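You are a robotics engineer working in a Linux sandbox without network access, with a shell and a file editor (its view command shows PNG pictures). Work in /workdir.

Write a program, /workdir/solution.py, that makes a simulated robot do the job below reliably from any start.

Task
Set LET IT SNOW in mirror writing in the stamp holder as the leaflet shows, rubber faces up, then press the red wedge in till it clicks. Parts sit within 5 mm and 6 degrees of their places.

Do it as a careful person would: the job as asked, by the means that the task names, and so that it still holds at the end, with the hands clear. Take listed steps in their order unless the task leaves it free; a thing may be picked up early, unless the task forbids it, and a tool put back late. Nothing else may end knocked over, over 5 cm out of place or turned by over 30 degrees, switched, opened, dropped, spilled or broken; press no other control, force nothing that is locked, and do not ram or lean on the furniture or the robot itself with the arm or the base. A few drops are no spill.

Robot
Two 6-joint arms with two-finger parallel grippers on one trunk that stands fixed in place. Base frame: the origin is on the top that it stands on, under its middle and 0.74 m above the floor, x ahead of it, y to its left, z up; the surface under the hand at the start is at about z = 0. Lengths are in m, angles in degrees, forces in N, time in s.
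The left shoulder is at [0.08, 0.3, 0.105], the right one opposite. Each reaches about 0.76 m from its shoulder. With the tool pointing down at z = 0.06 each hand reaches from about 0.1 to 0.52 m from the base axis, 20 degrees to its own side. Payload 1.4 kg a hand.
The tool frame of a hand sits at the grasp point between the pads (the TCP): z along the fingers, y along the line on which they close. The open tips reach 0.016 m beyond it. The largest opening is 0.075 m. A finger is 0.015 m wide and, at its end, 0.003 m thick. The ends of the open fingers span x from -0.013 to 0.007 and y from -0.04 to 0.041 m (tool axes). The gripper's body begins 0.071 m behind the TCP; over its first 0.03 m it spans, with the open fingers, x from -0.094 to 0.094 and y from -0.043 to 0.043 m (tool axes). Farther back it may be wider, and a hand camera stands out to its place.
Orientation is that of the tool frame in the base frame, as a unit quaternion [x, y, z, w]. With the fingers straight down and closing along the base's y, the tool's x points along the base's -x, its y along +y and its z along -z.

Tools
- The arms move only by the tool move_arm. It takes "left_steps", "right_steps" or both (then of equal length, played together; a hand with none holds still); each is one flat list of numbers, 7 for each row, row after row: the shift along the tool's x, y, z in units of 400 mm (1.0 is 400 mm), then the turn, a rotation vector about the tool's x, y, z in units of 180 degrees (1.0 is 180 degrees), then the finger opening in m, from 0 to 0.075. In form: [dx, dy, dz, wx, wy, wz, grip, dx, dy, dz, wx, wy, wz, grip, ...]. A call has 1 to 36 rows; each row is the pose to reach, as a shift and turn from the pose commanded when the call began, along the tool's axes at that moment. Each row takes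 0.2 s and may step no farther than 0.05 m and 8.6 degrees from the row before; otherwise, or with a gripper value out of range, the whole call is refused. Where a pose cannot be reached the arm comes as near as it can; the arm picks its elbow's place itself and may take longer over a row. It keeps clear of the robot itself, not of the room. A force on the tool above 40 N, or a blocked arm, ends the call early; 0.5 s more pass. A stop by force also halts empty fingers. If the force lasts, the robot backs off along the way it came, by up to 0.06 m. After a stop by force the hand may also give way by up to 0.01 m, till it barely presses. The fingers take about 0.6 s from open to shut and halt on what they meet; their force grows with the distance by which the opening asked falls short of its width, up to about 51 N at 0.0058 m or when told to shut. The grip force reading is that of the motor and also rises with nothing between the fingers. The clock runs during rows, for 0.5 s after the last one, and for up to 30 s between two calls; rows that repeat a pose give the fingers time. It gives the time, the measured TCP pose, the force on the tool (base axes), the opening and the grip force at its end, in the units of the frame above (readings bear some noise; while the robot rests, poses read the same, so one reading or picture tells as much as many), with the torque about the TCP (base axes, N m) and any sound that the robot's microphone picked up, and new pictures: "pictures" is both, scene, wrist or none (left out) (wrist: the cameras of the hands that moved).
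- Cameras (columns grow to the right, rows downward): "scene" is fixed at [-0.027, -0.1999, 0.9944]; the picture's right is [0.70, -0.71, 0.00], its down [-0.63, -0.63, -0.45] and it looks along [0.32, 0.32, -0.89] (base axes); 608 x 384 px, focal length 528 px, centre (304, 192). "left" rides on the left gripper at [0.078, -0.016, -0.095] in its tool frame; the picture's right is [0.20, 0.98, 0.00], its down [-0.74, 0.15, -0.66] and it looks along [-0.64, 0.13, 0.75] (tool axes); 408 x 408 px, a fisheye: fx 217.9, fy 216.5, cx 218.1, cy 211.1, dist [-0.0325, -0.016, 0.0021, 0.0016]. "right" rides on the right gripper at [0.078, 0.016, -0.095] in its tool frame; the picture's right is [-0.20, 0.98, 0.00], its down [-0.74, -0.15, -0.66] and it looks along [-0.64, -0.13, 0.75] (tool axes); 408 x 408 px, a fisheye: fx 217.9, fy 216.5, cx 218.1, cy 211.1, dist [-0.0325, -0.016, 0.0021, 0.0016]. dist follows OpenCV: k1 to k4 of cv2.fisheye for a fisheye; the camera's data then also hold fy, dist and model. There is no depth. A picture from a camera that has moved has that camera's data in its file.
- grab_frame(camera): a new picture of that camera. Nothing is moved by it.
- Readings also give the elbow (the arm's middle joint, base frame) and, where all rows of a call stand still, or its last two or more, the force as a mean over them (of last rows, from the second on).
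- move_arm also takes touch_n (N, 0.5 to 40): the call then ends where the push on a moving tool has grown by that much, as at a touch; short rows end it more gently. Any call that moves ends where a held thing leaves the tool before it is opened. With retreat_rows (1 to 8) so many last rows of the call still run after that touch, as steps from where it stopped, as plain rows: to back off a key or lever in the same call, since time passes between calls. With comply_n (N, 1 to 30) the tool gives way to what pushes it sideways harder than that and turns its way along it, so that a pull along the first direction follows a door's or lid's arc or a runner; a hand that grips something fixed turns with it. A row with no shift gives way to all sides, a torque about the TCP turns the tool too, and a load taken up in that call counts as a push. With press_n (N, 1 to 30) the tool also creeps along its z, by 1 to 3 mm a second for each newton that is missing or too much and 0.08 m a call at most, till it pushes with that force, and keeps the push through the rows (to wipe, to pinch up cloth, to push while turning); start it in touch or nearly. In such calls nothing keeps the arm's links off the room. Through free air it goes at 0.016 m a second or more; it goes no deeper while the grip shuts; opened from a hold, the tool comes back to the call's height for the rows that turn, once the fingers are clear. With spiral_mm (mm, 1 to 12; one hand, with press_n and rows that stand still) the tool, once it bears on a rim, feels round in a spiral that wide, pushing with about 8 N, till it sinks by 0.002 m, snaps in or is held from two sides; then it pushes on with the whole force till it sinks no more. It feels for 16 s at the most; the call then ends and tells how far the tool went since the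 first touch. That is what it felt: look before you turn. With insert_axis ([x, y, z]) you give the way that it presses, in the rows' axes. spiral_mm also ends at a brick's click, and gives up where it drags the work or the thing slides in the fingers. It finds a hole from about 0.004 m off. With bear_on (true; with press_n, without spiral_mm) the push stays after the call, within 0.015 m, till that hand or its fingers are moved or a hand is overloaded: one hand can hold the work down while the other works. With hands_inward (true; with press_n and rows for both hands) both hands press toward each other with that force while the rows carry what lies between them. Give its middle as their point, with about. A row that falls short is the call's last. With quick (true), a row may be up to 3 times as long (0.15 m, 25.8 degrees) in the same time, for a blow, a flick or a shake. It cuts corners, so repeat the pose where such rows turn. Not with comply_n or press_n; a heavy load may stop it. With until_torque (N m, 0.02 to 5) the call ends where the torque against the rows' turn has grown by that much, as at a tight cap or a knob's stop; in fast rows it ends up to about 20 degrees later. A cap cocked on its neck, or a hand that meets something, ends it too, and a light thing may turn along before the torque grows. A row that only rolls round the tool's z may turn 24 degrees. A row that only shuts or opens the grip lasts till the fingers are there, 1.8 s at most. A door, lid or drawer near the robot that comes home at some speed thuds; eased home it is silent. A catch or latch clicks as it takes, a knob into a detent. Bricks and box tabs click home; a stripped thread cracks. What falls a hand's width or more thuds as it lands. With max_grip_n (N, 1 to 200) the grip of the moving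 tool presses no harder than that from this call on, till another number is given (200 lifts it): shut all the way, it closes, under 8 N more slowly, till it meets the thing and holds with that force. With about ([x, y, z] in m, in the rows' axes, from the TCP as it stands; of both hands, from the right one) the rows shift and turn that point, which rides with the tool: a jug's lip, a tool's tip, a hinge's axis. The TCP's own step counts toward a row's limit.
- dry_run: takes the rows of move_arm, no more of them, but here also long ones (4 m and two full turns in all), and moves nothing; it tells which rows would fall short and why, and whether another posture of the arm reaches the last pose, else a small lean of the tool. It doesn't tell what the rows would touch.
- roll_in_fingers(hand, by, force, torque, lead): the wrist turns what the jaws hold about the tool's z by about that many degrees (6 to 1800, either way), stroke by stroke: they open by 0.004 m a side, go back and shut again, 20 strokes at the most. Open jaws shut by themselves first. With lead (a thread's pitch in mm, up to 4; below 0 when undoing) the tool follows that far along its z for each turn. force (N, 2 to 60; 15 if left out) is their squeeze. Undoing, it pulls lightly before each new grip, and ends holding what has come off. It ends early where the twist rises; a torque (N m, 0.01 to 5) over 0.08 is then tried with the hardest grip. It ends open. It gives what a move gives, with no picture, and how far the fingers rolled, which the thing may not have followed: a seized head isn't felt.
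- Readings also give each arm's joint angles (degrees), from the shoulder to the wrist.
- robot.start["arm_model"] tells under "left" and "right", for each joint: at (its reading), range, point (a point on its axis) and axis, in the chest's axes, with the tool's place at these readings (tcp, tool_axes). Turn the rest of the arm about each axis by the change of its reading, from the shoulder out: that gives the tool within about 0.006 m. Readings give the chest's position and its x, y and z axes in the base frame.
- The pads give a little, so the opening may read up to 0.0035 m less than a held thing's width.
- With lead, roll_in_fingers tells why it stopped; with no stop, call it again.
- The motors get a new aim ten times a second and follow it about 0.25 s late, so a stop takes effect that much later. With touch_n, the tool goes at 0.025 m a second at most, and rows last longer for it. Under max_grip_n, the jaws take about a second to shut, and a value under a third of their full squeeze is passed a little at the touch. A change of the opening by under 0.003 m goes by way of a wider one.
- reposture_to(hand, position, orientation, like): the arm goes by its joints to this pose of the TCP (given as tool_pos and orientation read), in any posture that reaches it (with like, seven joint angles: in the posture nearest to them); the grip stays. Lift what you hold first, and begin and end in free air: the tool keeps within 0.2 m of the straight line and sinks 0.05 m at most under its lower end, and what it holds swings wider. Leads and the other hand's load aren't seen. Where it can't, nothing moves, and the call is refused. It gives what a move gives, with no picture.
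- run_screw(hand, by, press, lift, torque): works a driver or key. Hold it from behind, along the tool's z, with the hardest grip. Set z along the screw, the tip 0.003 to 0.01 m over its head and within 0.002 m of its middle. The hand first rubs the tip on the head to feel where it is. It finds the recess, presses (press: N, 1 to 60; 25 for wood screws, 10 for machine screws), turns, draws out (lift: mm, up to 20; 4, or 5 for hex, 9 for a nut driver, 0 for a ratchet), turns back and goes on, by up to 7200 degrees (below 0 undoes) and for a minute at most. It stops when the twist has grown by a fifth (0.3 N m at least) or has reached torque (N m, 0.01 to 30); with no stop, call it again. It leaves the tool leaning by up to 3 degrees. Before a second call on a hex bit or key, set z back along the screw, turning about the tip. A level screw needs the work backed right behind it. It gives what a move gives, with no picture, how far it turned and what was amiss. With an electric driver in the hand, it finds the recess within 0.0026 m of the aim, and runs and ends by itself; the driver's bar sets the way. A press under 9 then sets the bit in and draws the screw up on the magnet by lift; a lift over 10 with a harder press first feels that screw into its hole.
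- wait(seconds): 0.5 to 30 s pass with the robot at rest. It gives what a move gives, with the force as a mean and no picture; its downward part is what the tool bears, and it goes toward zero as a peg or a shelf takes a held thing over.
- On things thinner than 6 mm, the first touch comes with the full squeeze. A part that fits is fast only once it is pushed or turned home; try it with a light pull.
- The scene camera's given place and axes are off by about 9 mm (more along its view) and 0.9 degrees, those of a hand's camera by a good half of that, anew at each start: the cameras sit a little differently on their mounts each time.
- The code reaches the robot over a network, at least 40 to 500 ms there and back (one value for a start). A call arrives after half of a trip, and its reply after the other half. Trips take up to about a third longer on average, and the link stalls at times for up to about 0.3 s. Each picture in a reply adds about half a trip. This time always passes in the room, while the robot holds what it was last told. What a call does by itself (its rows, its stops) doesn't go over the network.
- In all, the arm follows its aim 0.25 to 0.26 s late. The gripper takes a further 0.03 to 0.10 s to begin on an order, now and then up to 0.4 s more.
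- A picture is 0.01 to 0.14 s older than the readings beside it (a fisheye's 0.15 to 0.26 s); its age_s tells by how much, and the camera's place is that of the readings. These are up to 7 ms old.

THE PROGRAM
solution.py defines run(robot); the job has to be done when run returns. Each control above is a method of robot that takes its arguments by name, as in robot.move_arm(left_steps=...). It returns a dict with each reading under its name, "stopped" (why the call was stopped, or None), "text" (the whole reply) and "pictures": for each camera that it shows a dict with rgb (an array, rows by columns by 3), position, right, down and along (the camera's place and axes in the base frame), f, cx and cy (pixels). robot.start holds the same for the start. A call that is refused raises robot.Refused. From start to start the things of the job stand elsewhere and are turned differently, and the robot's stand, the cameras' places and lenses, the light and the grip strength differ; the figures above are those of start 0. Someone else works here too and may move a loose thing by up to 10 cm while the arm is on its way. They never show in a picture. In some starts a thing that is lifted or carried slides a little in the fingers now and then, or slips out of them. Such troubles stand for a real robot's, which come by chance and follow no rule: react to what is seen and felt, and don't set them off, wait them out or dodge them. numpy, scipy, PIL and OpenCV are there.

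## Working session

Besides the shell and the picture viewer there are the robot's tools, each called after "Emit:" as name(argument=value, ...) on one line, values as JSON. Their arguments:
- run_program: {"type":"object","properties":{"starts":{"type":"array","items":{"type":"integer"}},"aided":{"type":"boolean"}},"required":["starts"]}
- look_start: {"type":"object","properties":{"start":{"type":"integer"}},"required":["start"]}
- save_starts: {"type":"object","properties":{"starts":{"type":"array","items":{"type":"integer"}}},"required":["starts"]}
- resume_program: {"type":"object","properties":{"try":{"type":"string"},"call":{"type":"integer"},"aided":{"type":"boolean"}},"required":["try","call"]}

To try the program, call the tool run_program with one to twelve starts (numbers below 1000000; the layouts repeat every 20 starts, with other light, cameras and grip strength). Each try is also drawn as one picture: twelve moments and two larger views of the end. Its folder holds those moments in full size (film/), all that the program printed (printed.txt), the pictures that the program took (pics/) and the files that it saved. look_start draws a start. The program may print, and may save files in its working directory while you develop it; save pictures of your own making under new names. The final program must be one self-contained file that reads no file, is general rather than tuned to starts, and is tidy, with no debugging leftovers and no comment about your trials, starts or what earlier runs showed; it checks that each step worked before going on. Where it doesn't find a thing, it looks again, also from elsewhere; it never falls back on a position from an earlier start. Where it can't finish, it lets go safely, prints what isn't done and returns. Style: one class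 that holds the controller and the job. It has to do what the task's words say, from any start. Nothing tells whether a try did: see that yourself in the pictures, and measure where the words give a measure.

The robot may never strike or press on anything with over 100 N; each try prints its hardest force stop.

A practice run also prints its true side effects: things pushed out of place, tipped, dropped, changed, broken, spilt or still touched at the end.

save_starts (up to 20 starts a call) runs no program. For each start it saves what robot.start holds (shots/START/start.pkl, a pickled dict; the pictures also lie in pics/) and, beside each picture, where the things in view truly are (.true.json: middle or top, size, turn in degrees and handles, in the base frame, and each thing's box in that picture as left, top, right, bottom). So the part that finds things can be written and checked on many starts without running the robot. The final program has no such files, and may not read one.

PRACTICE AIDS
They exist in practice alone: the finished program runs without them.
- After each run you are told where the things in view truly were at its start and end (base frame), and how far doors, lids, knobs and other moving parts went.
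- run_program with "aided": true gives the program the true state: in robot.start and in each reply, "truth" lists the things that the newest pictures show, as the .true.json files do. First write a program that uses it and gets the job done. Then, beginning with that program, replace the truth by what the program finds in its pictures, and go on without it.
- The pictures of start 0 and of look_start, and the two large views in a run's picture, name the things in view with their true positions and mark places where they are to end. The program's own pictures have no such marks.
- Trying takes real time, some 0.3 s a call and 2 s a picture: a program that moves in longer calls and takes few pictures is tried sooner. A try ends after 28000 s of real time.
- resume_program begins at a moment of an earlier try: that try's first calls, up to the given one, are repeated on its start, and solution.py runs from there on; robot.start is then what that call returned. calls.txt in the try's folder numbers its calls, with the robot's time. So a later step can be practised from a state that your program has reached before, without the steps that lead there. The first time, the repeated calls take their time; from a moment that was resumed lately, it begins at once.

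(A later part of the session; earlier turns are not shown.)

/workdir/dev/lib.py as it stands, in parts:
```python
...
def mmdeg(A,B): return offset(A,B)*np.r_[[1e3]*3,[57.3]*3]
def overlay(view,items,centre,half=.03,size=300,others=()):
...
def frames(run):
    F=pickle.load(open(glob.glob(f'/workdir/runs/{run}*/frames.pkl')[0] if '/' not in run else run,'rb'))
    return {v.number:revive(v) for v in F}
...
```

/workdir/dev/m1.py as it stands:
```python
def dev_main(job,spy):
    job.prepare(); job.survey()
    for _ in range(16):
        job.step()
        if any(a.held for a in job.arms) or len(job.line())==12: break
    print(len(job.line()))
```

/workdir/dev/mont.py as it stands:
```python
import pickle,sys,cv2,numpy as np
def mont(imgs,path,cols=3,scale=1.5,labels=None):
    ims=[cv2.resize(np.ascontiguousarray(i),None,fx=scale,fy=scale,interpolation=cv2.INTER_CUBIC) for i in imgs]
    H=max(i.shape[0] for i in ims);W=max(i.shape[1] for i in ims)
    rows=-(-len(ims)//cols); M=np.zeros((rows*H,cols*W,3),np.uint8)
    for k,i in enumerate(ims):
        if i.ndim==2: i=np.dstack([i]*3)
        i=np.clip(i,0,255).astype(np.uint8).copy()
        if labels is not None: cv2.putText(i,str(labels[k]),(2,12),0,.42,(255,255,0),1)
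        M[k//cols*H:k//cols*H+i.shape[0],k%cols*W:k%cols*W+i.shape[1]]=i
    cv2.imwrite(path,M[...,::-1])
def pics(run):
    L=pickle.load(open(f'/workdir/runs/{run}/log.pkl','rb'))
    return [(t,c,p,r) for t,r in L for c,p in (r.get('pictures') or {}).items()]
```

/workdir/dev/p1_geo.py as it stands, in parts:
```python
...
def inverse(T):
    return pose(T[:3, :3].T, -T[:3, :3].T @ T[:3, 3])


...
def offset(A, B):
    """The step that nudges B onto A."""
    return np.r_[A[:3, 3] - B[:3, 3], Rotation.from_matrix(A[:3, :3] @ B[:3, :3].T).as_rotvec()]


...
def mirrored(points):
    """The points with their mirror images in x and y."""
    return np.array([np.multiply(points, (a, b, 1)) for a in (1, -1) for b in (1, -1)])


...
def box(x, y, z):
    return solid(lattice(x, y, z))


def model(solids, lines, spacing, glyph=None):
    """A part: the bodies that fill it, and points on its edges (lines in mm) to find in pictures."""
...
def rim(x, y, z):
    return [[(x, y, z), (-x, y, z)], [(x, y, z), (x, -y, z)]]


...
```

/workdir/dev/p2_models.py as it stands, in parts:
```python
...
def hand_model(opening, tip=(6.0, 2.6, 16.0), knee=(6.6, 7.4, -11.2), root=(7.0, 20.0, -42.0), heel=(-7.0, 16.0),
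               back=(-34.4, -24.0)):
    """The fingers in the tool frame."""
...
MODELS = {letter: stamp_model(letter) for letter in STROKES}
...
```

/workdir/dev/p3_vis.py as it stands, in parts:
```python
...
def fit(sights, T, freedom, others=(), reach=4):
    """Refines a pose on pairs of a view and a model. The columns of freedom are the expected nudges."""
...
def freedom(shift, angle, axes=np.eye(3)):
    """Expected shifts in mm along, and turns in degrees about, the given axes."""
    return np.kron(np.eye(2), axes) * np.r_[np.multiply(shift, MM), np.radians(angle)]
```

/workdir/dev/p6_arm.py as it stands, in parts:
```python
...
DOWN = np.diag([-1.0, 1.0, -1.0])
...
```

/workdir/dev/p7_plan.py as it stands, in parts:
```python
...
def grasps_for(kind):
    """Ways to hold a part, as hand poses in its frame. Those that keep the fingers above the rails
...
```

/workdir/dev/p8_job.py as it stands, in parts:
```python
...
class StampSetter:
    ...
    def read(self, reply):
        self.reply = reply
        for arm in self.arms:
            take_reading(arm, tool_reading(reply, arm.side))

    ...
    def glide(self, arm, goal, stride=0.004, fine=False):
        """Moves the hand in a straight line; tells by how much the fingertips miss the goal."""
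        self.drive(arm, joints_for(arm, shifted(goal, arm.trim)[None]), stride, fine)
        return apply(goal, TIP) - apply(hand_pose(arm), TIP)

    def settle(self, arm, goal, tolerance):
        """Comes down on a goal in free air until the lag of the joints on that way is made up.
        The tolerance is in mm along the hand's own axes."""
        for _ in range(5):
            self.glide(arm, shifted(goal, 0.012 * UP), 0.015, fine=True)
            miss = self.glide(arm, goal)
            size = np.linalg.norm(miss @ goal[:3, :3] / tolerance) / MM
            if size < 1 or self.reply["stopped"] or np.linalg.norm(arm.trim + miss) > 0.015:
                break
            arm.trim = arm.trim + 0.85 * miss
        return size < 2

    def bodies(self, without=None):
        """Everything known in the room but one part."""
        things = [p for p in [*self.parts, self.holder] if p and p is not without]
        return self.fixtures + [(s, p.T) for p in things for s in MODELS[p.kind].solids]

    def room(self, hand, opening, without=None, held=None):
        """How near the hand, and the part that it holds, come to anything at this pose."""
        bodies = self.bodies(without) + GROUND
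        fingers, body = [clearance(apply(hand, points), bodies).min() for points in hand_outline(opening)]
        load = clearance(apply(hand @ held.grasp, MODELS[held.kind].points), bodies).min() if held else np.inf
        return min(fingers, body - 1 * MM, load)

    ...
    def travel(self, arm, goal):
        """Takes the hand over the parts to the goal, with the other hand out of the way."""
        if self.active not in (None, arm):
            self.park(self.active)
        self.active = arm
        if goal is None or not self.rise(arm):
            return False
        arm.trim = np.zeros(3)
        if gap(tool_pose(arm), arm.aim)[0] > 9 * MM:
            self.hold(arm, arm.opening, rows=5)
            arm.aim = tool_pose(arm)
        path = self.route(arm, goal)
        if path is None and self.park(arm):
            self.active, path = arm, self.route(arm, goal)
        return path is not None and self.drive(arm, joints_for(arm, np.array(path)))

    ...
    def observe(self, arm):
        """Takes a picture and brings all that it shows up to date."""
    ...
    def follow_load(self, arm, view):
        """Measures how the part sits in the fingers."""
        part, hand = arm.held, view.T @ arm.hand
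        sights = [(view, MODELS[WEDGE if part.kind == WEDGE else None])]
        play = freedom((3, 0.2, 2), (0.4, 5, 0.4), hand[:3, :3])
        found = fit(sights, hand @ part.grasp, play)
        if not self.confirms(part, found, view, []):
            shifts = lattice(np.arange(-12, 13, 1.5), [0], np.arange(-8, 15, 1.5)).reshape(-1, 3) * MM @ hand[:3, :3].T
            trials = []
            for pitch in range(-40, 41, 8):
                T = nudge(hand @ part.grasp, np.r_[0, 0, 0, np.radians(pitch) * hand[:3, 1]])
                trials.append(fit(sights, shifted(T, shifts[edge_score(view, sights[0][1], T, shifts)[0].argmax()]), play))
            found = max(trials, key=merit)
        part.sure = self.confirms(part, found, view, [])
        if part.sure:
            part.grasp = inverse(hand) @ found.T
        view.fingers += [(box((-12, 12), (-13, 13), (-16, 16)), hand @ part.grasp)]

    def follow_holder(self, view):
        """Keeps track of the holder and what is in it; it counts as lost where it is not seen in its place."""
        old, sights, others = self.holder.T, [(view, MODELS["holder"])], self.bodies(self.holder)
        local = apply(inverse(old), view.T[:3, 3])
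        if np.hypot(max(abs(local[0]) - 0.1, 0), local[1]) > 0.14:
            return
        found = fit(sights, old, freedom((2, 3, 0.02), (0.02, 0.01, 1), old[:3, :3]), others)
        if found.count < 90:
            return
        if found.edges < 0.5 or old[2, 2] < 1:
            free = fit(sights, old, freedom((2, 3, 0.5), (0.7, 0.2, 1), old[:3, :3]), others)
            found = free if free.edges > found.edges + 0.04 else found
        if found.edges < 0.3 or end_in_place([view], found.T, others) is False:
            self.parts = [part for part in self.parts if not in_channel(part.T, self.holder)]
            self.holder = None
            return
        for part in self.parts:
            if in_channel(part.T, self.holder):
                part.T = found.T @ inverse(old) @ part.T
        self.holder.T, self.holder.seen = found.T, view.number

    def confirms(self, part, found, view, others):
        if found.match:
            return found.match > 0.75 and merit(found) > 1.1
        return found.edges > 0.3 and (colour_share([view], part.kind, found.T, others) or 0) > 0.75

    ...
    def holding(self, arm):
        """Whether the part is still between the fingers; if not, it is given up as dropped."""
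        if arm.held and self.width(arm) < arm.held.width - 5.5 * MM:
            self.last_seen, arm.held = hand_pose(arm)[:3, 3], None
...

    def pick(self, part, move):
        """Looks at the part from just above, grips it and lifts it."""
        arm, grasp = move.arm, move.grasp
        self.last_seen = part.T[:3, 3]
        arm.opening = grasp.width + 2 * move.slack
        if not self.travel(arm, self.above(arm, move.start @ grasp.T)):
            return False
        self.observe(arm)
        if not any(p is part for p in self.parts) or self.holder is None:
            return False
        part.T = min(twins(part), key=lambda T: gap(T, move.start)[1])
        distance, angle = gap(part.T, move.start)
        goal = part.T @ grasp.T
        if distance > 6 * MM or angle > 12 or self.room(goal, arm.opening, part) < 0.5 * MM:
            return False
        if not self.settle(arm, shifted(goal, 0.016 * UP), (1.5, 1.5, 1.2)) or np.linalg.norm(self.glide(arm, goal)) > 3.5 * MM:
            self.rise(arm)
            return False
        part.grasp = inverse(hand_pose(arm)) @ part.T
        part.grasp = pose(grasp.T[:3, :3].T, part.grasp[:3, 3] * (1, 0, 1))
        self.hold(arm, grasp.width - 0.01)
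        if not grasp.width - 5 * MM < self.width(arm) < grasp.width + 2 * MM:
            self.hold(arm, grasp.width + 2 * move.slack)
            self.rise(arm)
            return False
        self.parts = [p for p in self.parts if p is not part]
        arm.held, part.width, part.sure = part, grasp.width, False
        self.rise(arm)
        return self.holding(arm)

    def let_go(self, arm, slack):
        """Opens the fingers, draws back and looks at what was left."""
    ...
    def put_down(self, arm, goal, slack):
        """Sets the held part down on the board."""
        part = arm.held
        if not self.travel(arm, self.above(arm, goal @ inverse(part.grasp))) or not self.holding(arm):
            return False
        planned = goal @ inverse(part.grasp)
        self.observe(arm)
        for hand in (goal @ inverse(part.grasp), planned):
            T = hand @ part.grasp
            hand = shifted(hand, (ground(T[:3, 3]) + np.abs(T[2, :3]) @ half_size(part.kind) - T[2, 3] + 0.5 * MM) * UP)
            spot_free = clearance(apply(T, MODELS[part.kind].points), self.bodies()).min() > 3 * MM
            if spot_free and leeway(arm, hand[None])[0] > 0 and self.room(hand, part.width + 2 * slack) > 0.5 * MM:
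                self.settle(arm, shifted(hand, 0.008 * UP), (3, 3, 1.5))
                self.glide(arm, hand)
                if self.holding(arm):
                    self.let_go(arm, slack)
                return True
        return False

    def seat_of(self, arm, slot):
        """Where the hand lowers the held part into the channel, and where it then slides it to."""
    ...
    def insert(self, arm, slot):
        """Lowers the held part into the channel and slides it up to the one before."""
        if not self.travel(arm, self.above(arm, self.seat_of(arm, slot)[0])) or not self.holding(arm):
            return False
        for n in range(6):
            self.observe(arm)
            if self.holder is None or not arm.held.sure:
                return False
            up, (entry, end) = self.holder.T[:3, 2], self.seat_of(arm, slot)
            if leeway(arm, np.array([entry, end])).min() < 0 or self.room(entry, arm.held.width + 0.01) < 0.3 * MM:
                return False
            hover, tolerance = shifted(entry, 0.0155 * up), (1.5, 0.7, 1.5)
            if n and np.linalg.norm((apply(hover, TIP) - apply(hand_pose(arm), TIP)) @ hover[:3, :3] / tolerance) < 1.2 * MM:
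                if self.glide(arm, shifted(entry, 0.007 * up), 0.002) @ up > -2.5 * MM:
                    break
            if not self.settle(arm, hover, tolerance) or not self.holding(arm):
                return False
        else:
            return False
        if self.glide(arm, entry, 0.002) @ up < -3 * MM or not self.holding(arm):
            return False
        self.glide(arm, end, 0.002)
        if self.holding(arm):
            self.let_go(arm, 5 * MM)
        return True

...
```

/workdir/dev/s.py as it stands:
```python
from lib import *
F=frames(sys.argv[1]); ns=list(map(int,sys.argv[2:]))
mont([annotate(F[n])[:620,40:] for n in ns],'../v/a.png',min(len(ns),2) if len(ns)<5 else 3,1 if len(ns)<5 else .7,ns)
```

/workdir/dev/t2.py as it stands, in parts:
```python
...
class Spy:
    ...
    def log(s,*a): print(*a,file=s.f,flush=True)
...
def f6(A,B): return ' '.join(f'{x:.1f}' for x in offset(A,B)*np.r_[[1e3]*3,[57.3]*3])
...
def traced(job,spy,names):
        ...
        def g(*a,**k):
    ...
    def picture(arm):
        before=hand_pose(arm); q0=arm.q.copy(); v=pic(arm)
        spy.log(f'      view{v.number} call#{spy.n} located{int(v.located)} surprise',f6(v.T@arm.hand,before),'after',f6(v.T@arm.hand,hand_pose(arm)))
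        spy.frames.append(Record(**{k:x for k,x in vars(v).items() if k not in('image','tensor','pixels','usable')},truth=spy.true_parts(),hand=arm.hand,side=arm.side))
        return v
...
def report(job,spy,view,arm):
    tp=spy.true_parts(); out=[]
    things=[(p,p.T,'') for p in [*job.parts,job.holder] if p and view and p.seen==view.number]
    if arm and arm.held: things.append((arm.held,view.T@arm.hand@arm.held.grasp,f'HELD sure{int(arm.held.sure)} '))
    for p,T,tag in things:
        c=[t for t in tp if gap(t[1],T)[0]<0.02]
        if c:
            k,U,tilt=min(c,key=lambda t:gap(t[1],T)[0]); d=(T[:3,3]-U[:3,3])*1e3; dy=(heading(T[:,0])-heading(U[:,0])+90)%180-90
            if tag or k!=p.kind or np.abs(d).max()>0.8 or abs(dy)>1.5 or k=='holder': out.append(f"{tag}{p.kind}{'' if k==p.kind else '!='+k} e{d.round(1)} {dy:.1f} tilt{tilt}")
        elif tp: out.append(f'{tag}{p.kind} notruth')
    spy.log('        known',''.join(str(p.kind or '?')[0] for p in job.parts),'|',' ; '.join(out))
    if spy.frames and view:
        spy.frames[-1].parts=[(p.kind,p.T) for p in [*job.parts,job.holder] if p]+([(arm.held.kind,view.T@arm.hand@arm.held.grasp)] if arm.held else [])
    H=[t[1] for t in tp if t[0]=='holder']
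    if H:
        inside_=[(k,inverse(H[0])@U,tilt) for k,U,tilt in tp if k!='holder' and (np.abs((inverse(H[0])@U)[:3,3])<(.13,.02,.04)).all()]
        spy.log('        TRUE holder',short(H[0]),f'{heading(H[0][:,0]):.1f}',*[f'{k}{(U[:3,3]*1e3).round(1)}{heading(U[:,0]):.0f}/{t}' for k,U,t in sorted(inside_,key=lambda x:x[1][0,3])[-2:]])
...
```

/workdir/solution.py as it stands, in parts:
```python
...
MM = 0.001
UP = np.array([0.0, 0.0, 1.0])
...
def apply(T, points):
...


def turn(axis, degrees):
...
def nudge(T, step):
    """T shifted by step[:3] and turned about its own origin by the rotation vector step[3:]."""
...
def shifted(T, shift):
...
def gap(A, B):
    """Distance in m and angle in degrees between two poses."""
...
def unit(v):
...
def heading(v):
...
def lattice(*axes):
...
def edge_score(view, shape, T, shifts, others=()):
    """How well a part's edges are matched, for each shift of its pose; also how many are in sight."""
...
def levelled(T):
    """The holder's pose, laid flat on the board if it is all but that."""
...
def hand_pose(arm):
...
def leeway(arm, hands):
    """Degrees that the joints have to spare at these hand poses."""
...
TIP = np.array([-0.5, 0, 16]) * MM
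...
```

```bash
cd /workdir/runs/017_start2; sed -n '/#48 /,$p' log.txt | grep -v "^ *<\?travel\|observe\|^ *glide\|^ *plan" | awk '/^      #/{h=$1" "$4" "$5" "$6" "$7" "$8" "$9" "$10; if($4=="rows2"||$4=="rows3") print; next} /<glide/{sub(/.*miss/,"miss"); print "   "h,$0; next} {print}' | cut -c1-170 | head -70; cd ../../dev; python s.py 017_start2 12 13 14 17
```

```text
   #48 rows4 F[3. 3. 0.] w23.0 g45  miss 1.3 0.2 -0.9 -0.4 -0.7 -0.3
   #49 rows12 F[ 2. 2. -0.] w23.0 g45 miss -2.0 2.2 -0.3 0.1 -0.1 -0.2
   #50 rows4 F[ 2. 1. -0.] w23.0 g46 miss -0.8 1.6 1.0 -0.2 -0.4 -0.2
   #51 rows12 F[2. 2. 0.] w23.0 g45  miss -2.9 0.5 -0.8 -0.0 0.0 -0.2
   #52 rows4 F[2. 2. 1.] w23.0 g45  miss -0.8 -1.1 -1.6 -0.4 -0.6 -0.2
   #53 rows12 F[ 0. -0. -0.] w23.0 g44 miss -2.8 1.8 1.6 0.2 0.2 0.0
   #54 rows4 F[ 2. 2. -1.] w23.0 g45 miss -0.5 0.6 1.7 -0.2 -0.4 -0.0
      #55 t173.0 r rows3 F[1. 1. 1.] w23.0 g44 
      view13 call#55 located1 surprise -0.1 0.1 -0.6 -0.0 0.2 -0.1 after 0.0 -0.0 -0.0 -0.0 0.1 -0.0
        known E*HA*TSIOTNw? | holder e[1.5 0.  0.9] -0.0 tilt0 ; HELD sure1 W e[ 2.  -0.   1.4] 0.9 tilt4
        TRUE holder [ -0. -60.  21.] 0.0 W[-106.    1.   32.]-1/4
   #56 rows12 F[-2. -2. -2.] w23.0 g45  miss -2.9 1.4 2.0 0.2 0.4 -0.0
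   #57 rows4 F[0. 1. 1.] w23.0 g44  miss -0.1 -0.7 3.4 -0.3 -0.4 -0.1
   #58 rows12 F[2. 2. 0.] w23.0 g45  miss 0.4 0.3 -5.4 -0.3 -0.3 -0.1
   #59 rows4 F[1. 2. 0.] w23.0 g45  miss 1.3 0.4 -4.0 -0.3 -0.5 -0.2
   #60 rows13 F[ 1. -0. 0.] w23.0 g45 miss -4.8 1.5 2.0 0.2 0.4 0.1
   #61 rows4 F[2. 2. 0.] w23.0 g45  miss -0.6 -0.7 0.1 -0.4 -0.7 0.0
   #62 rows12 F[0. 1. 0.] w23.0 g45  miss -3.2 2.3 1.1 0.0 0.2 -0.3
   #63 rows4 F[ 2. 1. -0.] w23.0 g44 miss 0.3 0.3 -0.8 -0.5 -0.7 -0.3
      #64 t197.5 r rows3 F[1. 2. 1.] w23.0 g45 
      view14 call#64 located1 surprise -0.5 0.7 0.5 0.1 0.2 -0.0 after -0.0 0.1 0.1 0.0 0.0 -0.0
        known E*HA*TSIOTNw? | holder e[1.6 0.  0.9] -0.0 tilt0 ; HELD sure1 W e[2.2 0.3 0.9] 0.7 tilt4
        TRUE holder [ -0. -60.  21.] 0.0 W[-106.    1.   31.]-1/4
   #65 rows5 F[1. 2. 1.] w23.0 g45  miss 0.3 -0.3 -0.3 -0.6 -0.7 -0.2
   #66 rows4 F[-1. -1. 1.] w23.0 g45  miss 0.1 0.1 2.3 -0.6 -0.6 -0.2
      #67 t204.5 r rows3 F[-3. -5. -0.] w23.0 g45 
   #67 rows3 F[-3. -5. -0.] w23.0 g45  miss 0.1 -0.3 2.4 -0.5 -0.5 0.1
  let_go right 0.005
      #68 t206.6 r rows2 F[ 1.  0. -0.] w34.0 g0 
      #69 t208.0 r rows2 F[-2. -2. -2.] w34.0 g0 
      #70 t209.6 r rows3 F[-2. -3. -1.] w34.0 g0 
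      view15 call#70 located1 surprise 3.1 -1.0 -0.1 -0.5 -0.6 -0.0 after 0.2 0.2 0.1 -0.1 -0.0 -0.0
        known E*HA*TSIOTNw?W | W e[ 0.7 -0.3  1.1] -0.4 tilt0 ; holder e[1.4 0.1 0.9] -0.0 tilt0
        TRUE holder [ -0. -60.  21.] 0.0 W[-109.    0.   15.]-1/0
  <let_go None 1.6s 
 <insert True 9.9s 
<step True 11.7s 
step
 <plan move(right c1.56 w24 slot1 to[-88. -60.]) 0.0s 
 pick O@[187.8 114.1  24. ]/126/up1.00 move(right c1.56 w24 slot1 to[-88. -60.])
      #72 t216.5 r rows3 F[ 2.  0. -1.] w35.9 g0 
      view16 call#72 located1 surprise 0.1 -0.3 0.4 -0.0 -0.1 -0.2 after 0.1 -0.0 0.0 -0.0 -0.0 -0.1
        known E*HA*TSIOTNwWL | 
        TRUE holder [ -0. -60.  21.] 0.0 W[-109.    0.   15.]-1/0
   #73 rows12 F[2. 0. 0.] w35.9 g0  miss 1.2 -1.2 -2.0 -0.6 -0.1 -0.2
      #74 t222.7 r rows3 F[ 2. -0.  0.] w35.9 g0 
   #74 rows3 F[ 2. -0. 0.] w35.9 g0 miss 1.0 -1.8 0.3 -0.5 -0.0 -0.2
   #75 rows12 F[-2. -2. -0.] w35.9 g0  miss -1.5 3.8 1.0 0.5 0.2 -0.0
      #76 t227.7 r rows3 F[-0.  0.  2.] w35.9 g0 
   #76 rows3 F[-0. 0. 2.] w35.9 g0  miss -0.1 0.5 3.4 -0.1 0.0 -0.1
   #77 rows12 F[ 2. 0. -0.] w35.9 g0 miss -1.5 2.0 -2.9 0.0 0.0 -0.1
      #78 t232.7 r rows3 F[ 0. -0.  0.] w35.9 g0 
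   #78 rows3 F[ 0. -0. 0.] w35.9 g0 miss -0.8 -0.6 -0.4 -0.3 -0.1 -0.0
   #79 rows4 F[ 1. -0. 2.] w35.9 g0 miss -1.5 -0.2 0.4 -0.2 -0.0 0.0
      #80 t236.2 r rows2 F[-0. -0.  3.] w23.0 g46 
 <pick True 1.0s 
 insert right 1
      #84 t244.1 r rows3 F[-0. -1. -0.] w23.0 g46 
      view17 call#84 located1 surprise -0.9 -1.7 -0.2 0.1 0.1 0.6 after -0.1 -0.4 0.0 -0.0 0.1 0.1
        known E*HA*TSITNwWL | holder e[1.4 0.1 0.9] 0.0 tilt0 ; HELD sure1 O e[ 1.  -0.3  1.3] 0.6 tilt1
        TRUE holder [ -0. -60.  21.] 0.0 W[-109.    0.   15.]-1/0
   #85 rows13 F[-1. -0. 0.] w23.0 g45  miss -0.3 0.1 0.0 -0.1 -0.2 -0.0
      #86 t249.8 r rows3 F[0. 1. 0.] w23.0 g45 
   #86 rows3 F[0. 1. 0.] w23.0 g45  miss 1.4 -1.1 0.8 -0.2 -0.6 0.0
   #87 rows12 F[-2. -3. -2.] w23.0 g45  miss -3.2 2.4 1.5 0.2 0.4 0.1
      #88 t254.8 r rows3 F[0. 1. 1.] w23.0 g45 
   #88 rows3 F[0. 1. 1.] w23.0 g45  miss 1.0 -0.3 1.3 -0.4 -0.6 -0.0
   #89 rows12 F[1. 2. 0.] w23.0 g45  miss -1.9 0.7 -2.4 0.0 -0.2 -0.0
      #90 t259.8 r rows3 F[1. 1. 0.] w23.0 g46 
   #90 rows3 F[1. 1. 0.] w23.0 g46  miss 0.4 0.6 -2.4 -0.2 -0.6 -0.2
```

View /workdir/v/a.png

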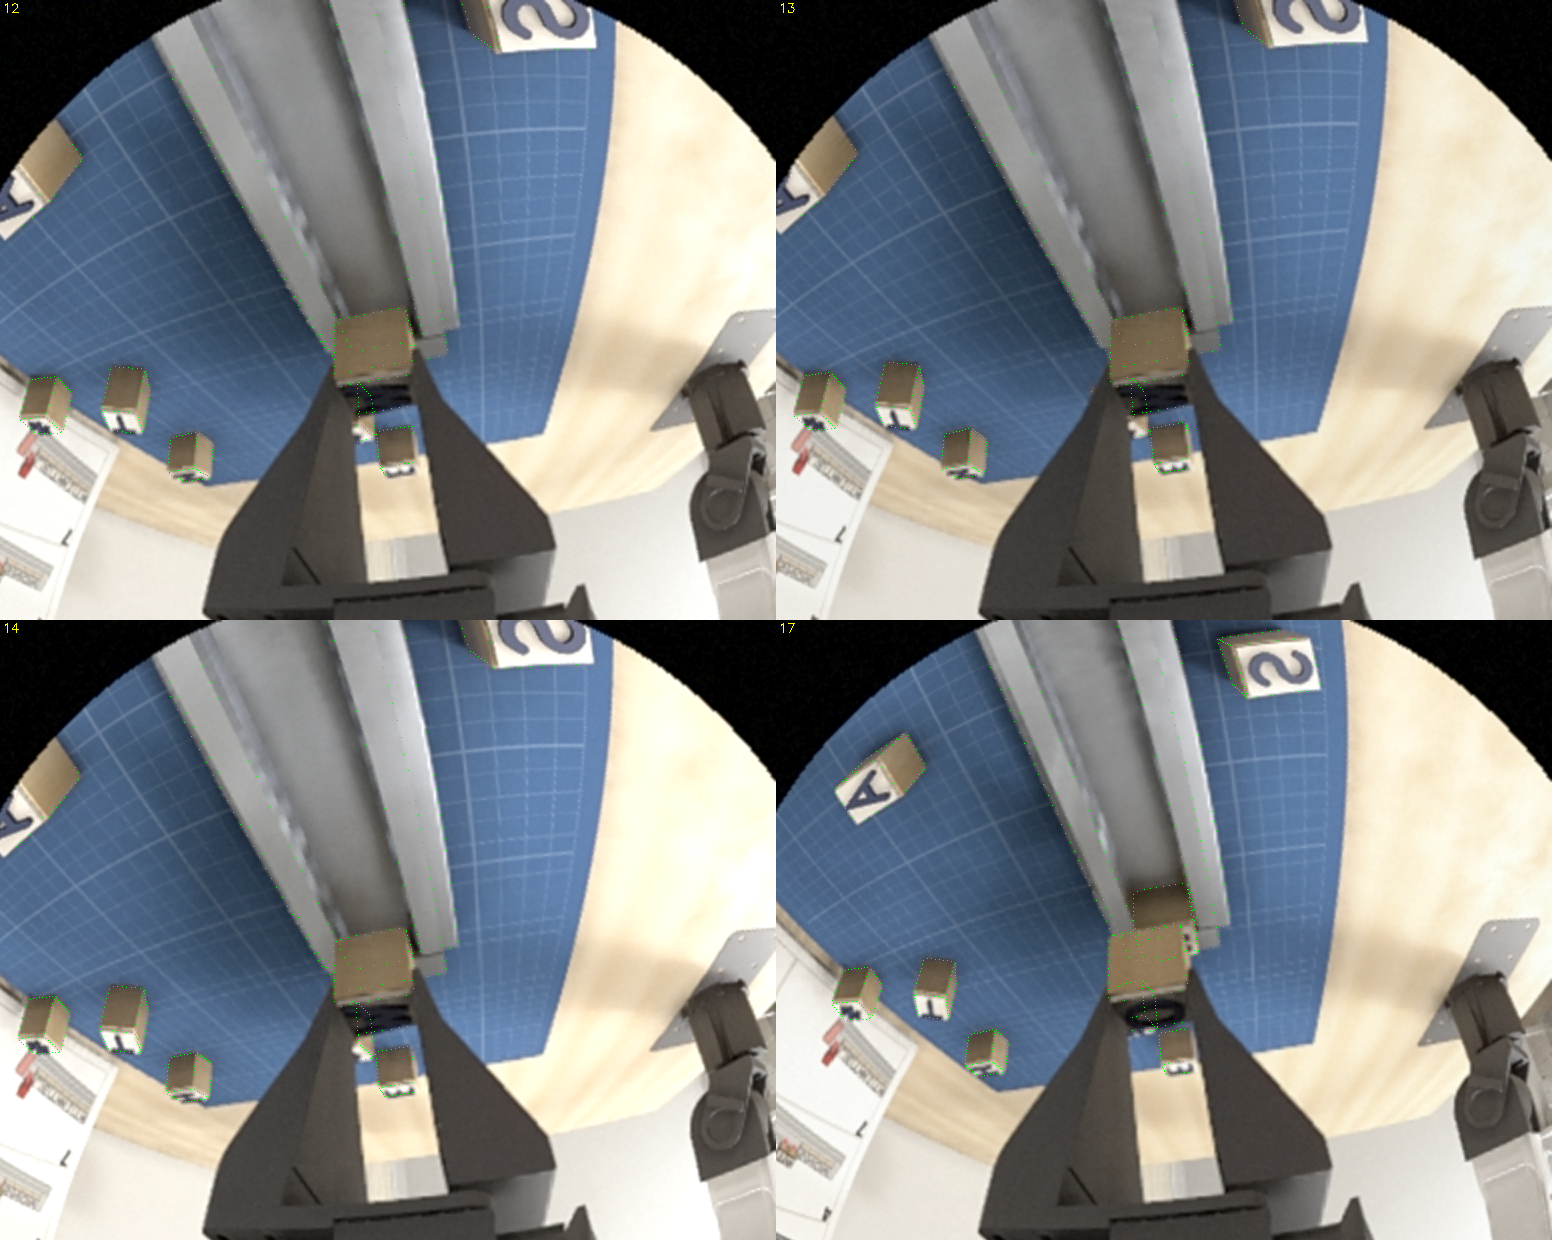

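```bash
cd /workdir/dev; cat > c4.py <<'EOF'
from lib import *
F=frames('017_start2'); ims=[]
for n in (10,11,14,17):
    v=F[n]; k,T=v.parts[-1]; hand=v.T@v.hand; v.fingers=v.fingers[:4]
    U=[t for t in v.truth if t[0]==k][0]
    G=inverse(hand)@T
    print(n,k,'grasp',G[:3,3]*1e3,Rotation.from_matrix(G[:3,:3]@DOWN).as_rotvec(degrees=True),'world',mmdeg(T,U[1]),U[2])
    ims.append(overlay(v,[(MODELS[None],T)],T[:3,3],.024,380))
    ims.append(overlay(v,[(hand_model(v.width),hand)],T[:3,3],.024,380))
mont(ims[::2]+ims[1::2],'../v/a.png',4,1)
EOF
python c4.py
```

```text
10 W grasp [ 1.11  0.05 18.47] [ -36.51   -0.13 -176.25] world [ 0.61  0.31  0.9  -0.99 -2.33  0.29] 1
11 W grasp [ 1.58  0.15 18.22] [ -38.03   -0.29 -175.89] world [ 1.89 -0.13  0.5  -1.11 -1.07  0.51] 3
14 W grasp [ 1.87  0.31 17.67] [ -37.6    -0.49 -175.89] world [ 2.19  0.26  0.89 -1.15 -0.34  0.69] 4
17 O grasp [ 3.16  0.03 18.18] [ 37.54   0.14 176.  ] world [ 1.05 -0.3   1.28 -0.35 -3.35  0.63] 1
```

View /workdir/v/a.png

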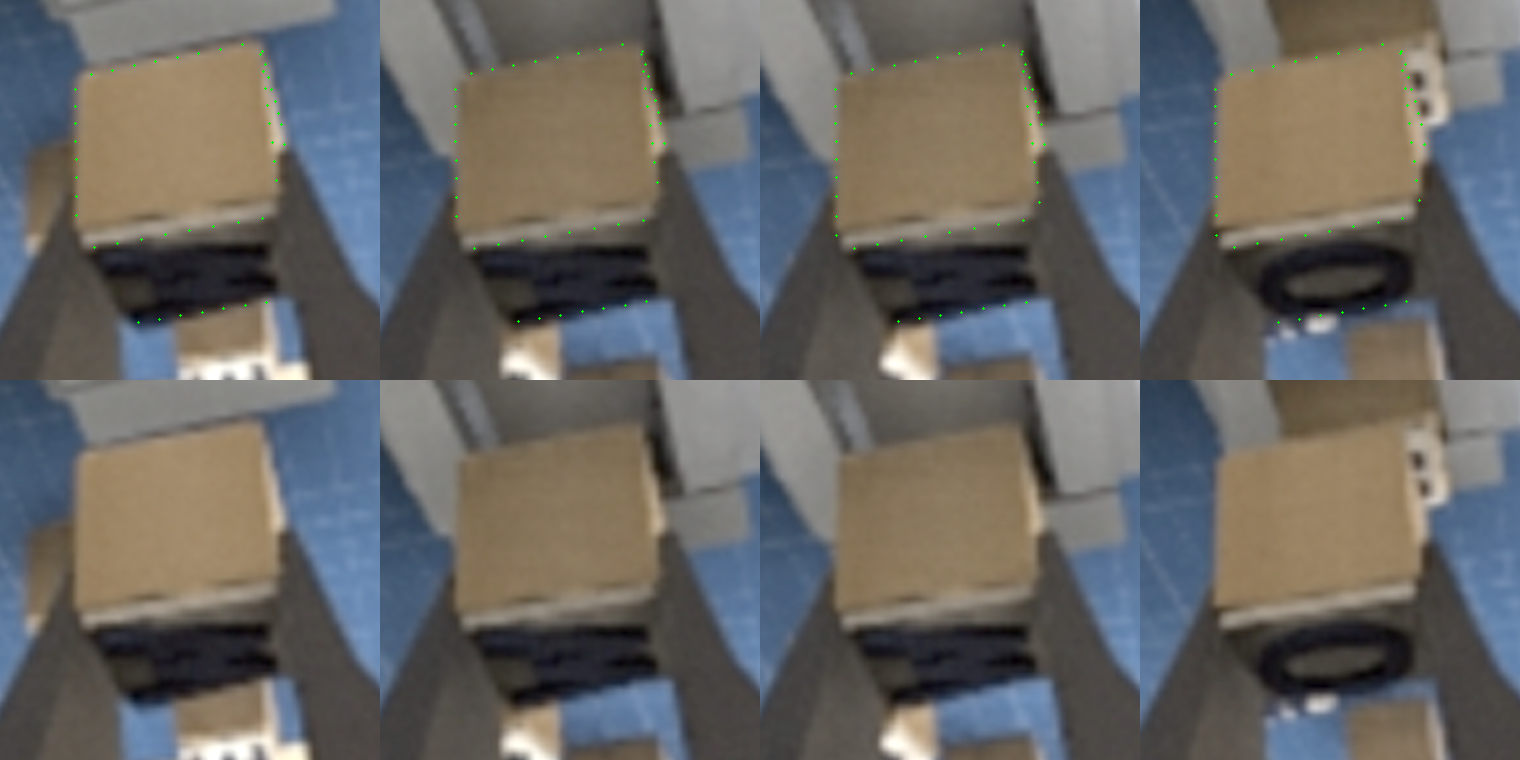

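```bash
cd /workdir/dev; cat > c4.py <<'EOF'
from lib import *
F=frames('017_start2'); F2=frames('014_start2'); F3=frames('011_start2')
def held(x=9.9,y=11.9,foot=-13.4,wood=11.2,top=13.0):
    lines=rim(x,y,foot)+[[(x,y,foot),(x,y,wood)]]+rim(x,y,wood)+([[(x-.4,y,top),(x-.4,-y,top)]] if top else [])
    return model([box((-x,x),(-y,y),(foot,wood))],mirrored(lines),1.5)
G0=inverse([g for g in grasps_for('W') if g.for_holder and abs(np.degrees(np.arccos(-g.T[2,2]))-20)<1 and g.T[0,0]>0 and g.T[0,2]<0][0].T); print(G0[:3,3]*1e3)
for wood,top in ((11.2,None),(10.8,None),(11.2,13),(10.8,12.6),(11,13.4)):
    out=[]
    for v in [F[n] for n in (10,11,12,14,17)]+[F2[10],F3[10]]:
        k,T=v.parts[-1]; hand=v.T@v.hand; v.fingers=v.fingers[:4]
        sh=held(wood=wood,top=top)
        far=(sh.points[:,0]<-.005)&(sh.points[:,2]>.012); sh.points,sh.tangents=sh.points[~far],sh.tangents[~far]
        r=fit([(v,sh)],hand@G0,freedom((3,.2,2),(.4,5,.4),hand[:3,:3]),reach=3)
        d=offset(inverse(hand)@r.T,G0); out.append((d[0]*1e3,d[2]*1e3,d[4]*57.3,r.edges))
    print(wood,top); print(np.array(out).T)
EOF
python c4.py
```

```text
[ 1.12  0.   19.37]
11.2 None
[[ 0.33  0.29  0.2   0.26  1.71 -0.35 -0.  ]
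 [-1.3  -0.43 -0.27 -0.4  -2.12 -0.27 -0.69]
 [-0.09  1.52  1.56  1.61  4.44 -3.04 -2.47]
 [ 0.64  0.6   0.6   0.6   0.56  0.61  0.57]]
10.8 None
[[ 0.12 -0.03 -0.04 -0.09  1.31 -0.48 -0.11]
 [-0.8   0.34  0.29  0.43 -2.28 -0.05 -0.41]
 [ 1.57  3.46  3.29  3.59  4.12 -1.83 -1.04]
 [ 0.63  0.6   0.6   0.62  0.51  0.61  0.58]]
11.2 13
[[ 0.34  0.28  0.19  0.26  2.26 -0.36 -0.01]
 [-1.34 -0.45 -0.3  -0.42 -1.95 -0.8  -0.62]
 [ 0.15  1.9   1.94  1.88 -0.11  1.01 -2.92]
 [ 0.66  0.61  0.62  0.63  0.63  0.71  0.56]]
10.8 12.6
[[ 0.11 -0.04 -0.03 -0.09  1.9  -0.49 -0.14]
 [-0.8   0.33  0.26  0.44 -2.23  0.04 -0.31]
 [ 1.85  3.83  3.65  3.91 -0.62 -2.4  -1.71]
 [ 0.65  0.62  0.63  0.64  0.6   0.62  0.59]]
11 13.4
[[ 0.23  0.2   0.07  0.18  2.05 -0.48  0.01]
 [-1.03 -0.16  0.13 -0.15 -2.   -0.46 -1.05]
 [ 0.05  1.65  1.81  1.57 -1.1   0.72  1.45]
 [ 0.62  0.58  0.59  0.58  0.56  0.62  0.59]]
```

```bash
cd /workdir/dev; python - <<'EOF'
s=open('p8_job.py').read()
a=s.index("    def settle("); b=s.index("    def bodies(")
s=s[:a]+'''    def settle(self, arm, goal, tolerance):
        """Comes down on a goal in free air until the lag of the joints on that way is made up.
        The tolerance is in mm, along and across the fingers' blades and in height."""
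        axes = turn("z", heading(goal[:, 1]) - 90)
        for gain in (0.9, 0.6, 0.5, 0.5, 0.5, 0.5):
            self.glide(arm, shifted(goal, 0.012 * UP), 0.015, fine=True)
            miss = self.glide(arm, goal)
            size = np.abs(miss @ axes / tolerance).max() / MM
            if size < 1 or self.reply["stopped"] or np.linalg.norm(arm.trim + miss) > 0.015:
                break
            arm.trim = arm.trim + gain * miss * (1, 1, 0.5)
        return size < 1.8

'''+s[b:]
s=s.replace("        arm.trim = np.zeros(3)\n","        arm.trim = 2 * MM * unit((goal - arm.stand)[:3, 3] * (1, 1, 0)) - 1 * MM * UP\n")
s=s.replace("(1.5, 1.5, 1.2)) or np.linalg.norm(self.glide(arm, goal)) > 3.5 * MM:","(1.5, 1.5, 2.0)) or np.linalg.norm(self.glide(arm, goal)) > 4.5 * MM:")
s=s.replace("(3, 3, 1.5))","(3, 3, 2))")
a=s.index("        for n in range(6):"); b=s.index("        if self.holding(arm):\n            self.let_go(arm, 5 * MM)")
s=s[:a]+'''        for n in range(7):
            self.observe(arm)
            if self.holder is None or not arm.held.sure:
                return False
            up, (entry, end) = self.holder.T[:3, 2], self.seat_of(arm, slot)
            if leeway(arm, np.array([entry, end])).min() < 0 or self.room(entry, arm.held.width + 0.01) < -1 * MM:
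                return False
            hover = shifted(entry, 0.019 * up)
            miss = (apply(hover, TIP) - apply(hand_pose(arm), TIP)) @ self.holder.T[:3, :3]
            if n and (np.abs(miss) < np.array([2.0, 1.1, 5]) * MM).all():
                arm.trim = arm.trim + self.holder.T[:3, :2] @ miss[:2] / 2
                if self.glide(arm, shifted(entry, 0.003 * up), 0.003) @ up > -5.5 * MM:
                    break
            self.settle(arm, hover, (1.5, 0.8, 3))
            if not self.holding(arm):
                return False
        else:
            return False
        self.glide(arm, entry, 0.002)
        self.glide(arm, end, 0.002)
'''+s[b:]
a=s.index("        play = freedom((3, 0.2, 2)"); b=s.index("        part.sure = self.confirms")
s=s[:a]+'''        sliding, turning = [freedom((2, 0.2, 1.5), (0.2, pitch, 0.2), hand[:3, :3]) for pitch in (0.2, 5)]
        found, turned = [fit(sights, hand @ part.grasp, play) for play in (sliding, turning)]
        if gap(found.T, turned.T)[1] > 7 and turned.edges > found.edges:
            found = turned
        if found.edges < 0.42 or not self.confirms(part, found, view, []):
            shifts = lattice(np.arange(-12, 13, 1.5), [0], np.arange(-8, 15, 1.5)).reshape(-1, 3) * MM @ hand[:3, :3].T
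            trials = [found]
            for pitch in range(-40, 41, 8):
                T = nudge(hand @ part.grasp, np.r_[0, 0, 0, np.radians(pitch) * hand[:3, 1]])
                trials.append(fit(sights, shifted(T, shifts[edge_score(view, sights[0][1], T, shifts)[0].argmax()]), sliding))
            found = max(trials, key=lambda trial: trial.edges - gap(trial.T, hand @ part.grasp)[1] / 200)
'''+s[b:]
s=s.replace('''            found = free if free.edges > found.edges + 0.04 else found
''','''            found = free if free.edges > found.edges + 0.04 else found
        found.T = levelled(found.T)
''')
s=s.replace("if found.edges < 0.5 or old[2, 2] < 1:","if found.edges < 0.45 or old[2, 2] < 1:")
open('p8_job.py','w').write(s)
s=open('t2.py').read()
s=s.replace("f'HELD sure{int(arm.held.sure)} '","f'HELD sure{int(arm.held.sure)} moved[{f6(arm.held.grasp,spy.prior)}] '")
s=s.replace("before=hand_pose(arm);","spy.prior=arm.held.grasp.copy() if arm.held else None; before=hand_pose(arm);")
s=s.replace("hand=arm.hand,side","prior=spy.prior,hand=arm.hand,side")
open('t2.py','w').write(s)
EOF
cat > lg.sh <<'EOF'
#!/bin/bash
# compact log: lg.sh RUN [from-regex]
sed -n "/${2:-<survey}/,\$p" /workdir/runs/$1*/log.txt | grep -v "^ *<\?travel.*True\|^ *travel\|observe\|^ *glide\|^ *plan\|^step\|let_go\|^ *<\?park" | awk '/^      #/{h=$0; sub(/^ */,"",h); n=$4; if($0 ~ /topp|click|ound/) print; next} /<glide/{if(n=="rows12"||n=="rows13"||n=="rows14")next; sub(/.*miss/,""); sub(/.*F/,"F",h); sub(/ w.*/,"",h); printf "%s", " {"$1" "$2" "$3"}"; g=1; next} {if(g)print ""; g=0; print}' | sed 's/  */ /g; s/ after .*//; s/located1 //' | cut -c1-${W:-190}
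EOF
chmod +x lg.sh; cat p[0-9]_*.py t2.py m1.py > ../solution.py
```

```text
(no output)
```

Emit:
run_program(starts=[2], aided=true)

```text
start 2: the program ran to its end; ended at 263 s after 98 calls; force stops 0; side effects: type n is still touched; picture: runs/018_start2/film.png
truly, at the start (base frame, m): stamp holder middle [0.31, 0.02, 0.021], turned -90.0 degrees; letter w stamp middle [0.437, -0.081, 0.024], turned -109.0 degrees; letter o stamp middle [0.484, -0.168, 0.024], turned -144.0 degrees; letter n stamp middle [0.44, -0.025, 0.024], turned -95.0 degrees; letter s stamp middle [0.254, 0.023, 0.024], turned 96.0 degrees; snowflake stamp middle [0.347, 0.21, 0.024], turned 99.0 degrees; letter t stamp middle [0.451, 0.148, 0.024], turned -32.0 degrees; letter i stamp middle [0.342, -0.289, 0.024], turned 22.0 degrees; snowflake stamp middle [0.509, 0.129, 0.024], turned -108.0 degrees; letter t stamp middle [0.46, -0.225, 0.024], turned 14.0 degrees; letter e stamp middle [0.33, 0.276, 0.024], turned 91.0 degrees; letter l stamp middle [0.493, -0.269, 0.024], turned 124.0 degrees; locking wedge middle [0.269, -0.238, 0.025], turned -86.0 degrees; letter h stamp middle [0.465, 0.23, 0.024], turned -90.0 degrees; letter a stamp middle [0.395, 0.02, 0.024], turned -90.0 degrees; blue project board middle [0.37, 0.02, 0.009], turned -90.0 degrees
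truly, at the end (base frame, m): stamp holder middle [0.31, 0.02, 0.021], turned -90.0 degrees; letter w stamp middle [0.31, 0.13, 0.036], turned -90.0 degrees; letter o stamp middle [0.31, 0.11, 0.036], turned -89.0 degrees; letter n stamp middle [0.309, 0.085, 0.079], turned -90.0 degrees; letter s stamp middle [0.254, 0.023, 0.024], turned 96.0 degrees; snowflake stamp middle [0.347, 0.21, 0.024], turned 99.0 degrees; letter t stamp middle [0.451, 0.148, 0.024], turned -32.0 degrees; letter i stamp middle [0.342, -0.289, 0.024], turned 22.0 degrees; snowflake stamp middle [0.509, 0.129, 0.024], turned -108.0 degrees; letter t stamp middle [0.46, -0.225, 0.024], turned 14.0 degrees; letter l stamp middle [0.493, -0.269, 0.024], turned 124.0 degrees; locking wedge middle [0.269, -0.238, 0.025], turned -86.0 degrees; blue project board middle [0.37, 0.02, 0.009], turned -90.0 degrees; letter a stamp middle [0.395, 0.02, 0.024], turned -90.0 degrees; letter h stamp middle [0.465, 0.23, 0.024], turned -90.0 degrees; greeting stamp leaflet middle [0.637, 0.02, 0.133], turned -90.0 degrees
2
t 262.4 calls 98 pics 23 cpu 39
```

```bash
cd /workdir/dev; ./lg.sh 018 | head -90
```

```text
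<survey None 26.5s 
 known E*HA*TSIOTNWw? | 
 TRUE holder [ -0. -60. 21.] 0.0
 <plan move(right c1.48 w24 slot0 to[-110. -60.]) 0.0s 
 pick W@[100.7 67.1 24. ]/-19/up1.00 move(right c1.48 w24 slot0 to[-110. -60.])
 view9 call#20 surprise 4.4 -2.7 -1.3 0.0 0.1 1.5
 known E*HA*TSIOTNWw? | W e[-0.1 0.2 0. ] 1.5 tilt0 ; holder e[-0.1 -0. 0. ] 0.0 tilt0
 TRUE holder [ -0. -60. 21.] 0.0
 {0.8 0.3 2.5} {-0.4 -0.3 0.2} {-0.3 0.1 0.9}
 <pick True 1.4s 
 insert right 0
 view10 call#30 surprise 0.2 1.3 1.2 -0.2 0.1 -0.7
 known E*HA*TSIOTNw? | holder e[-0.2 0.3 0. ] -0.0 tilt0 ; HELD sure1 moved[0.0 0.0 -0.3 -0.0 -0.0 0.0] W e[ 1.1 -0.2 -0.4] 0.2 tilt1
 TRUE holder [ -0. -60. 21.] 0.0
 {1.1 -1.0 -2.3} {-1.2 1.5 -1.8} {0.3 0.6 0.5}
 view11 call#37 surprise 0.6 1.6 -1.9 0.0 0.3 -0.2
 known E*HA*TSIOTNw? | holder e[-0.3 0.2 0. ] 0.0 tilt0 ; HELD sure1 moved[0.1 0.1 -0.0 -0.0 -0.0 0.0] W e[0.5 0.5 0.1] 0.6 tilt1
 TRUE holder [ -0. -60. 21.] 0.0 W[-105. 2. 33.]-1/1
 {-0.4 -0.1 -2.0}
 view12 call#40 surprise -0.1 1.5 -0.4 0.1 0.3 -0.1
 known E*HA*TSIOTNw? | holder e[-0.2 0.2 0. ] -0.0 tilt0 ; HELD sure1 moved[0.1 0.0 -0.2 -0.0 -0.0 0.0] W e[1.1 0.4 0.2] 0.9 tilt1
 TRUE holder [ -0. -60. 21.] 0.0 W[-107. 1. 32.]-1/1
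 {0.8 -0.2 -2.0} {0.6 -0.2 -0.6} {0.5 0.3 2.5}
 view13 call#46 surprise 3.3 -1.3 -0.1 -0.5 -0.6 -0.1
 known E*HA*TSIOTNw?W | holder e[-0.4 0.3 0. ] 0.0 tilt0
 TRUE holder [ -0. -60. 21.] 0.0 W[-110. 0. 15.]0/0
 <insert True 5.5s 
<step True 7.0s 
 <plan move(right c1.56 w24 slot1 to[-90. -60.]) 0.0s 
 pick O@[187.8 114.1 24. ]/126/up1.00 move(right c1.56 w24 slot1 to[-90. -60.])
 view14 call#48 surprise -0.2 -0.9 -0.4 -0.0 -0.1 -0.1
 known E*HA*TSIOTNwWL | 
 TRUE holder [ -0. -60. 21.] 0.0 W[-110. 0. 15.]0/0
 {-0.0 -0.0 2.9} {-0.2 -0.1 0.2} {-0.2 0.6 1.7}
 <pick True 1.2s 
 insert right 1
 view15 call#57 surprise -0.8 -1.1 -0.5 -0.1 -0.1 0.3
 known E*HA*TSITNwWL | holder e[0.4 0.2 0. ] 0.0 tilt0 ; HELD sure1 moved[0.7 -0.1 -1.0 -0.0 -0.0 0.0] O e[0.7 0.6 0.1] 0.4 tilt0
 TRUE holder [ -0. -60. 21.] 0.0 W[-110. 0. 15.]0/0
 {1.7 -0.1 -1.2} {-0.5 0.3 1.2}
 view16 call#62 surprise -0.6 0.4 -0.4 0.1 0.3 -0.0
 known E*HA*TSITNwWL | holder e[0.5 0.1 0. ] 0.0 tilt0 ; HELD sure1 moved[0.0 0.0 -0.1 -0.0 -0.0 0.0] O e[ 1.1 -0.3 0.4] -0.1 tilt1
 TRUE holder [ -0. -60. 21.] 0.0 W[-110. 0. 15.]0/0 O[-87. 1. 35.]0/1
 {-0.7 -0.0 -0.1} {-0.5 0.4 -0.1} {-0.1 0.3 2.0}
 view17 call#68 surprise 2.2 -0.7 1.2 -0.3 -0.4 -0.2
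 known E*HA*TSITNwWLO | holder e[0.7 0.1 0. ] 0.0 tilt0
 TRUE holder [ -0. -60. 21.] 0.0 W[-110. 0. 15.]0/0 O[-90. 0. 15.]1/0
 <insert True 0.8s 
<step True 2.1s 
 <plan move(left c1.37 w24 slot2 to[-69. -60.]) 0.0s 
 pick N@[44.8 70.3 24. ]/-5/up1.00 move(left c1.37 w24 slot2 to[-69. -60.])
 view18 call#71 surprise -5.5 -5.5 1.2 -0.1 0.4 0.3
 known E*HA*TSITNwWLO | holder e[0.8 0.6 0. ] -0.1 tilt0
 TRUE holder [ -0. -60. 21.] 0.0 W[-110. 0. 15.]0/0 O[-90. 0. 15.]1/0
 {-1.6 -0.5 -4.6} {1.1 1.2 -1.5} {0.8 0.4 -2.1}
 <pick True 0.4s 
 insert left 2
 view19 call#80 surprise 0.3 0.1 -0.7 0.3 -0.1 0.3
 known E*HA*TSITwWLO | holder e[-0.2 -0.3 0. ] -0.1 tilt0 ; HELD sure1 moved[1.6 -0.0 -1.1 -0.0 -0.0 0.0] N e[-2.2 0.1 1.7] 0.2 tilt1
 TRUE holder [ -0. -60. 21.] 0.0 W[-110. 0. 15.]0/0 O[-90. 0. 15.]1/0
 {-0.4 0.1 0.8}
 view20 call#83 surprise 0.1 0.3 -0.9 0.1 -0.0 -0.0
 known E*HA*TSITwWLO | S e[ 0. -0.2 0. ] -1.8 tilt0 ; holder e[-0.2 -0.3 0. ] -0.2 tilt0 ; HELD sure1 moved[-0.5 -0.1 0.1 0.0 0.0 -0.0] N e[-1.7 0.1 1.5] 0.0 tilt1
 TRUE holder [ -0. -60. 21.] 0.0 O[-90. 0. 15.]1/0 N[-64. 0. 33.]0/1
 {-0.0 0.3 0.9} {0.1 0.4 1.5} {3.7 0.5 -0.0}
 view21 call#89 surprise -2.4 -2.1 0.3 -0.6 0.4 -0.0
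 known E*HA*TSITwWLON | S e[-0. -0.2 0. ] -2.1 tilt0 ; holder e[-0.2 -0.3 0. ] -0.2 tilt0
 TRUE holder [ -0. -60. 21.] 0.0 O[-90. 0. 15.]1/0 N[-65. 0. 15.]0/0
 <insert True 0.9s 
<step True 1.3s 
 <plan move(left c1.01 w24 slot2 to[-70. -60.]) 0.0s 
 pick N@[-64.7 -59.8 36. ]/0/up1.00 move(left c1.01 w24 slot2 to[-70. -60.])
 view22 call#91 surprise 0.2 -0.3 -0.1 -0.2 0.0 0.1
 known E*HA*TSITwWLON | S e[-0.1 -0.1 0. ] -1.9 tilt0 ; holder e[-0.2 -0.1 0. ] -0.1 tilt0
 TRUE holder [ -0. -60. 21.] 0.0 O[-90. 0. 15.]1/0 N[-65. 0. 15.]0/0
 {0.9 1.3 1.8} {0.8 1.4 1.3}
 <pick True 0.3s 
 insert left 2
 view23 call#98 surprise -0.6 -0.9 -0.2 -0.3 -0.2 0.1
 known E*HA*TSITwWLO | holder e[0.4 0. 0. ] -0.0 tilt0 ; HELD sure0 moved[0.0 0.0 0.0 0.0 0.0 0.0] N e[ 0.3 -0.5 -0.7] 0.2 tilt1
 TRUE holder [ -0. -60. 21.] 0.0 W[-110. 0. 15.]0/0 O[-90. 0. 15.]1/0
 <insert False 0.3s 
<step False 0.7s 
```

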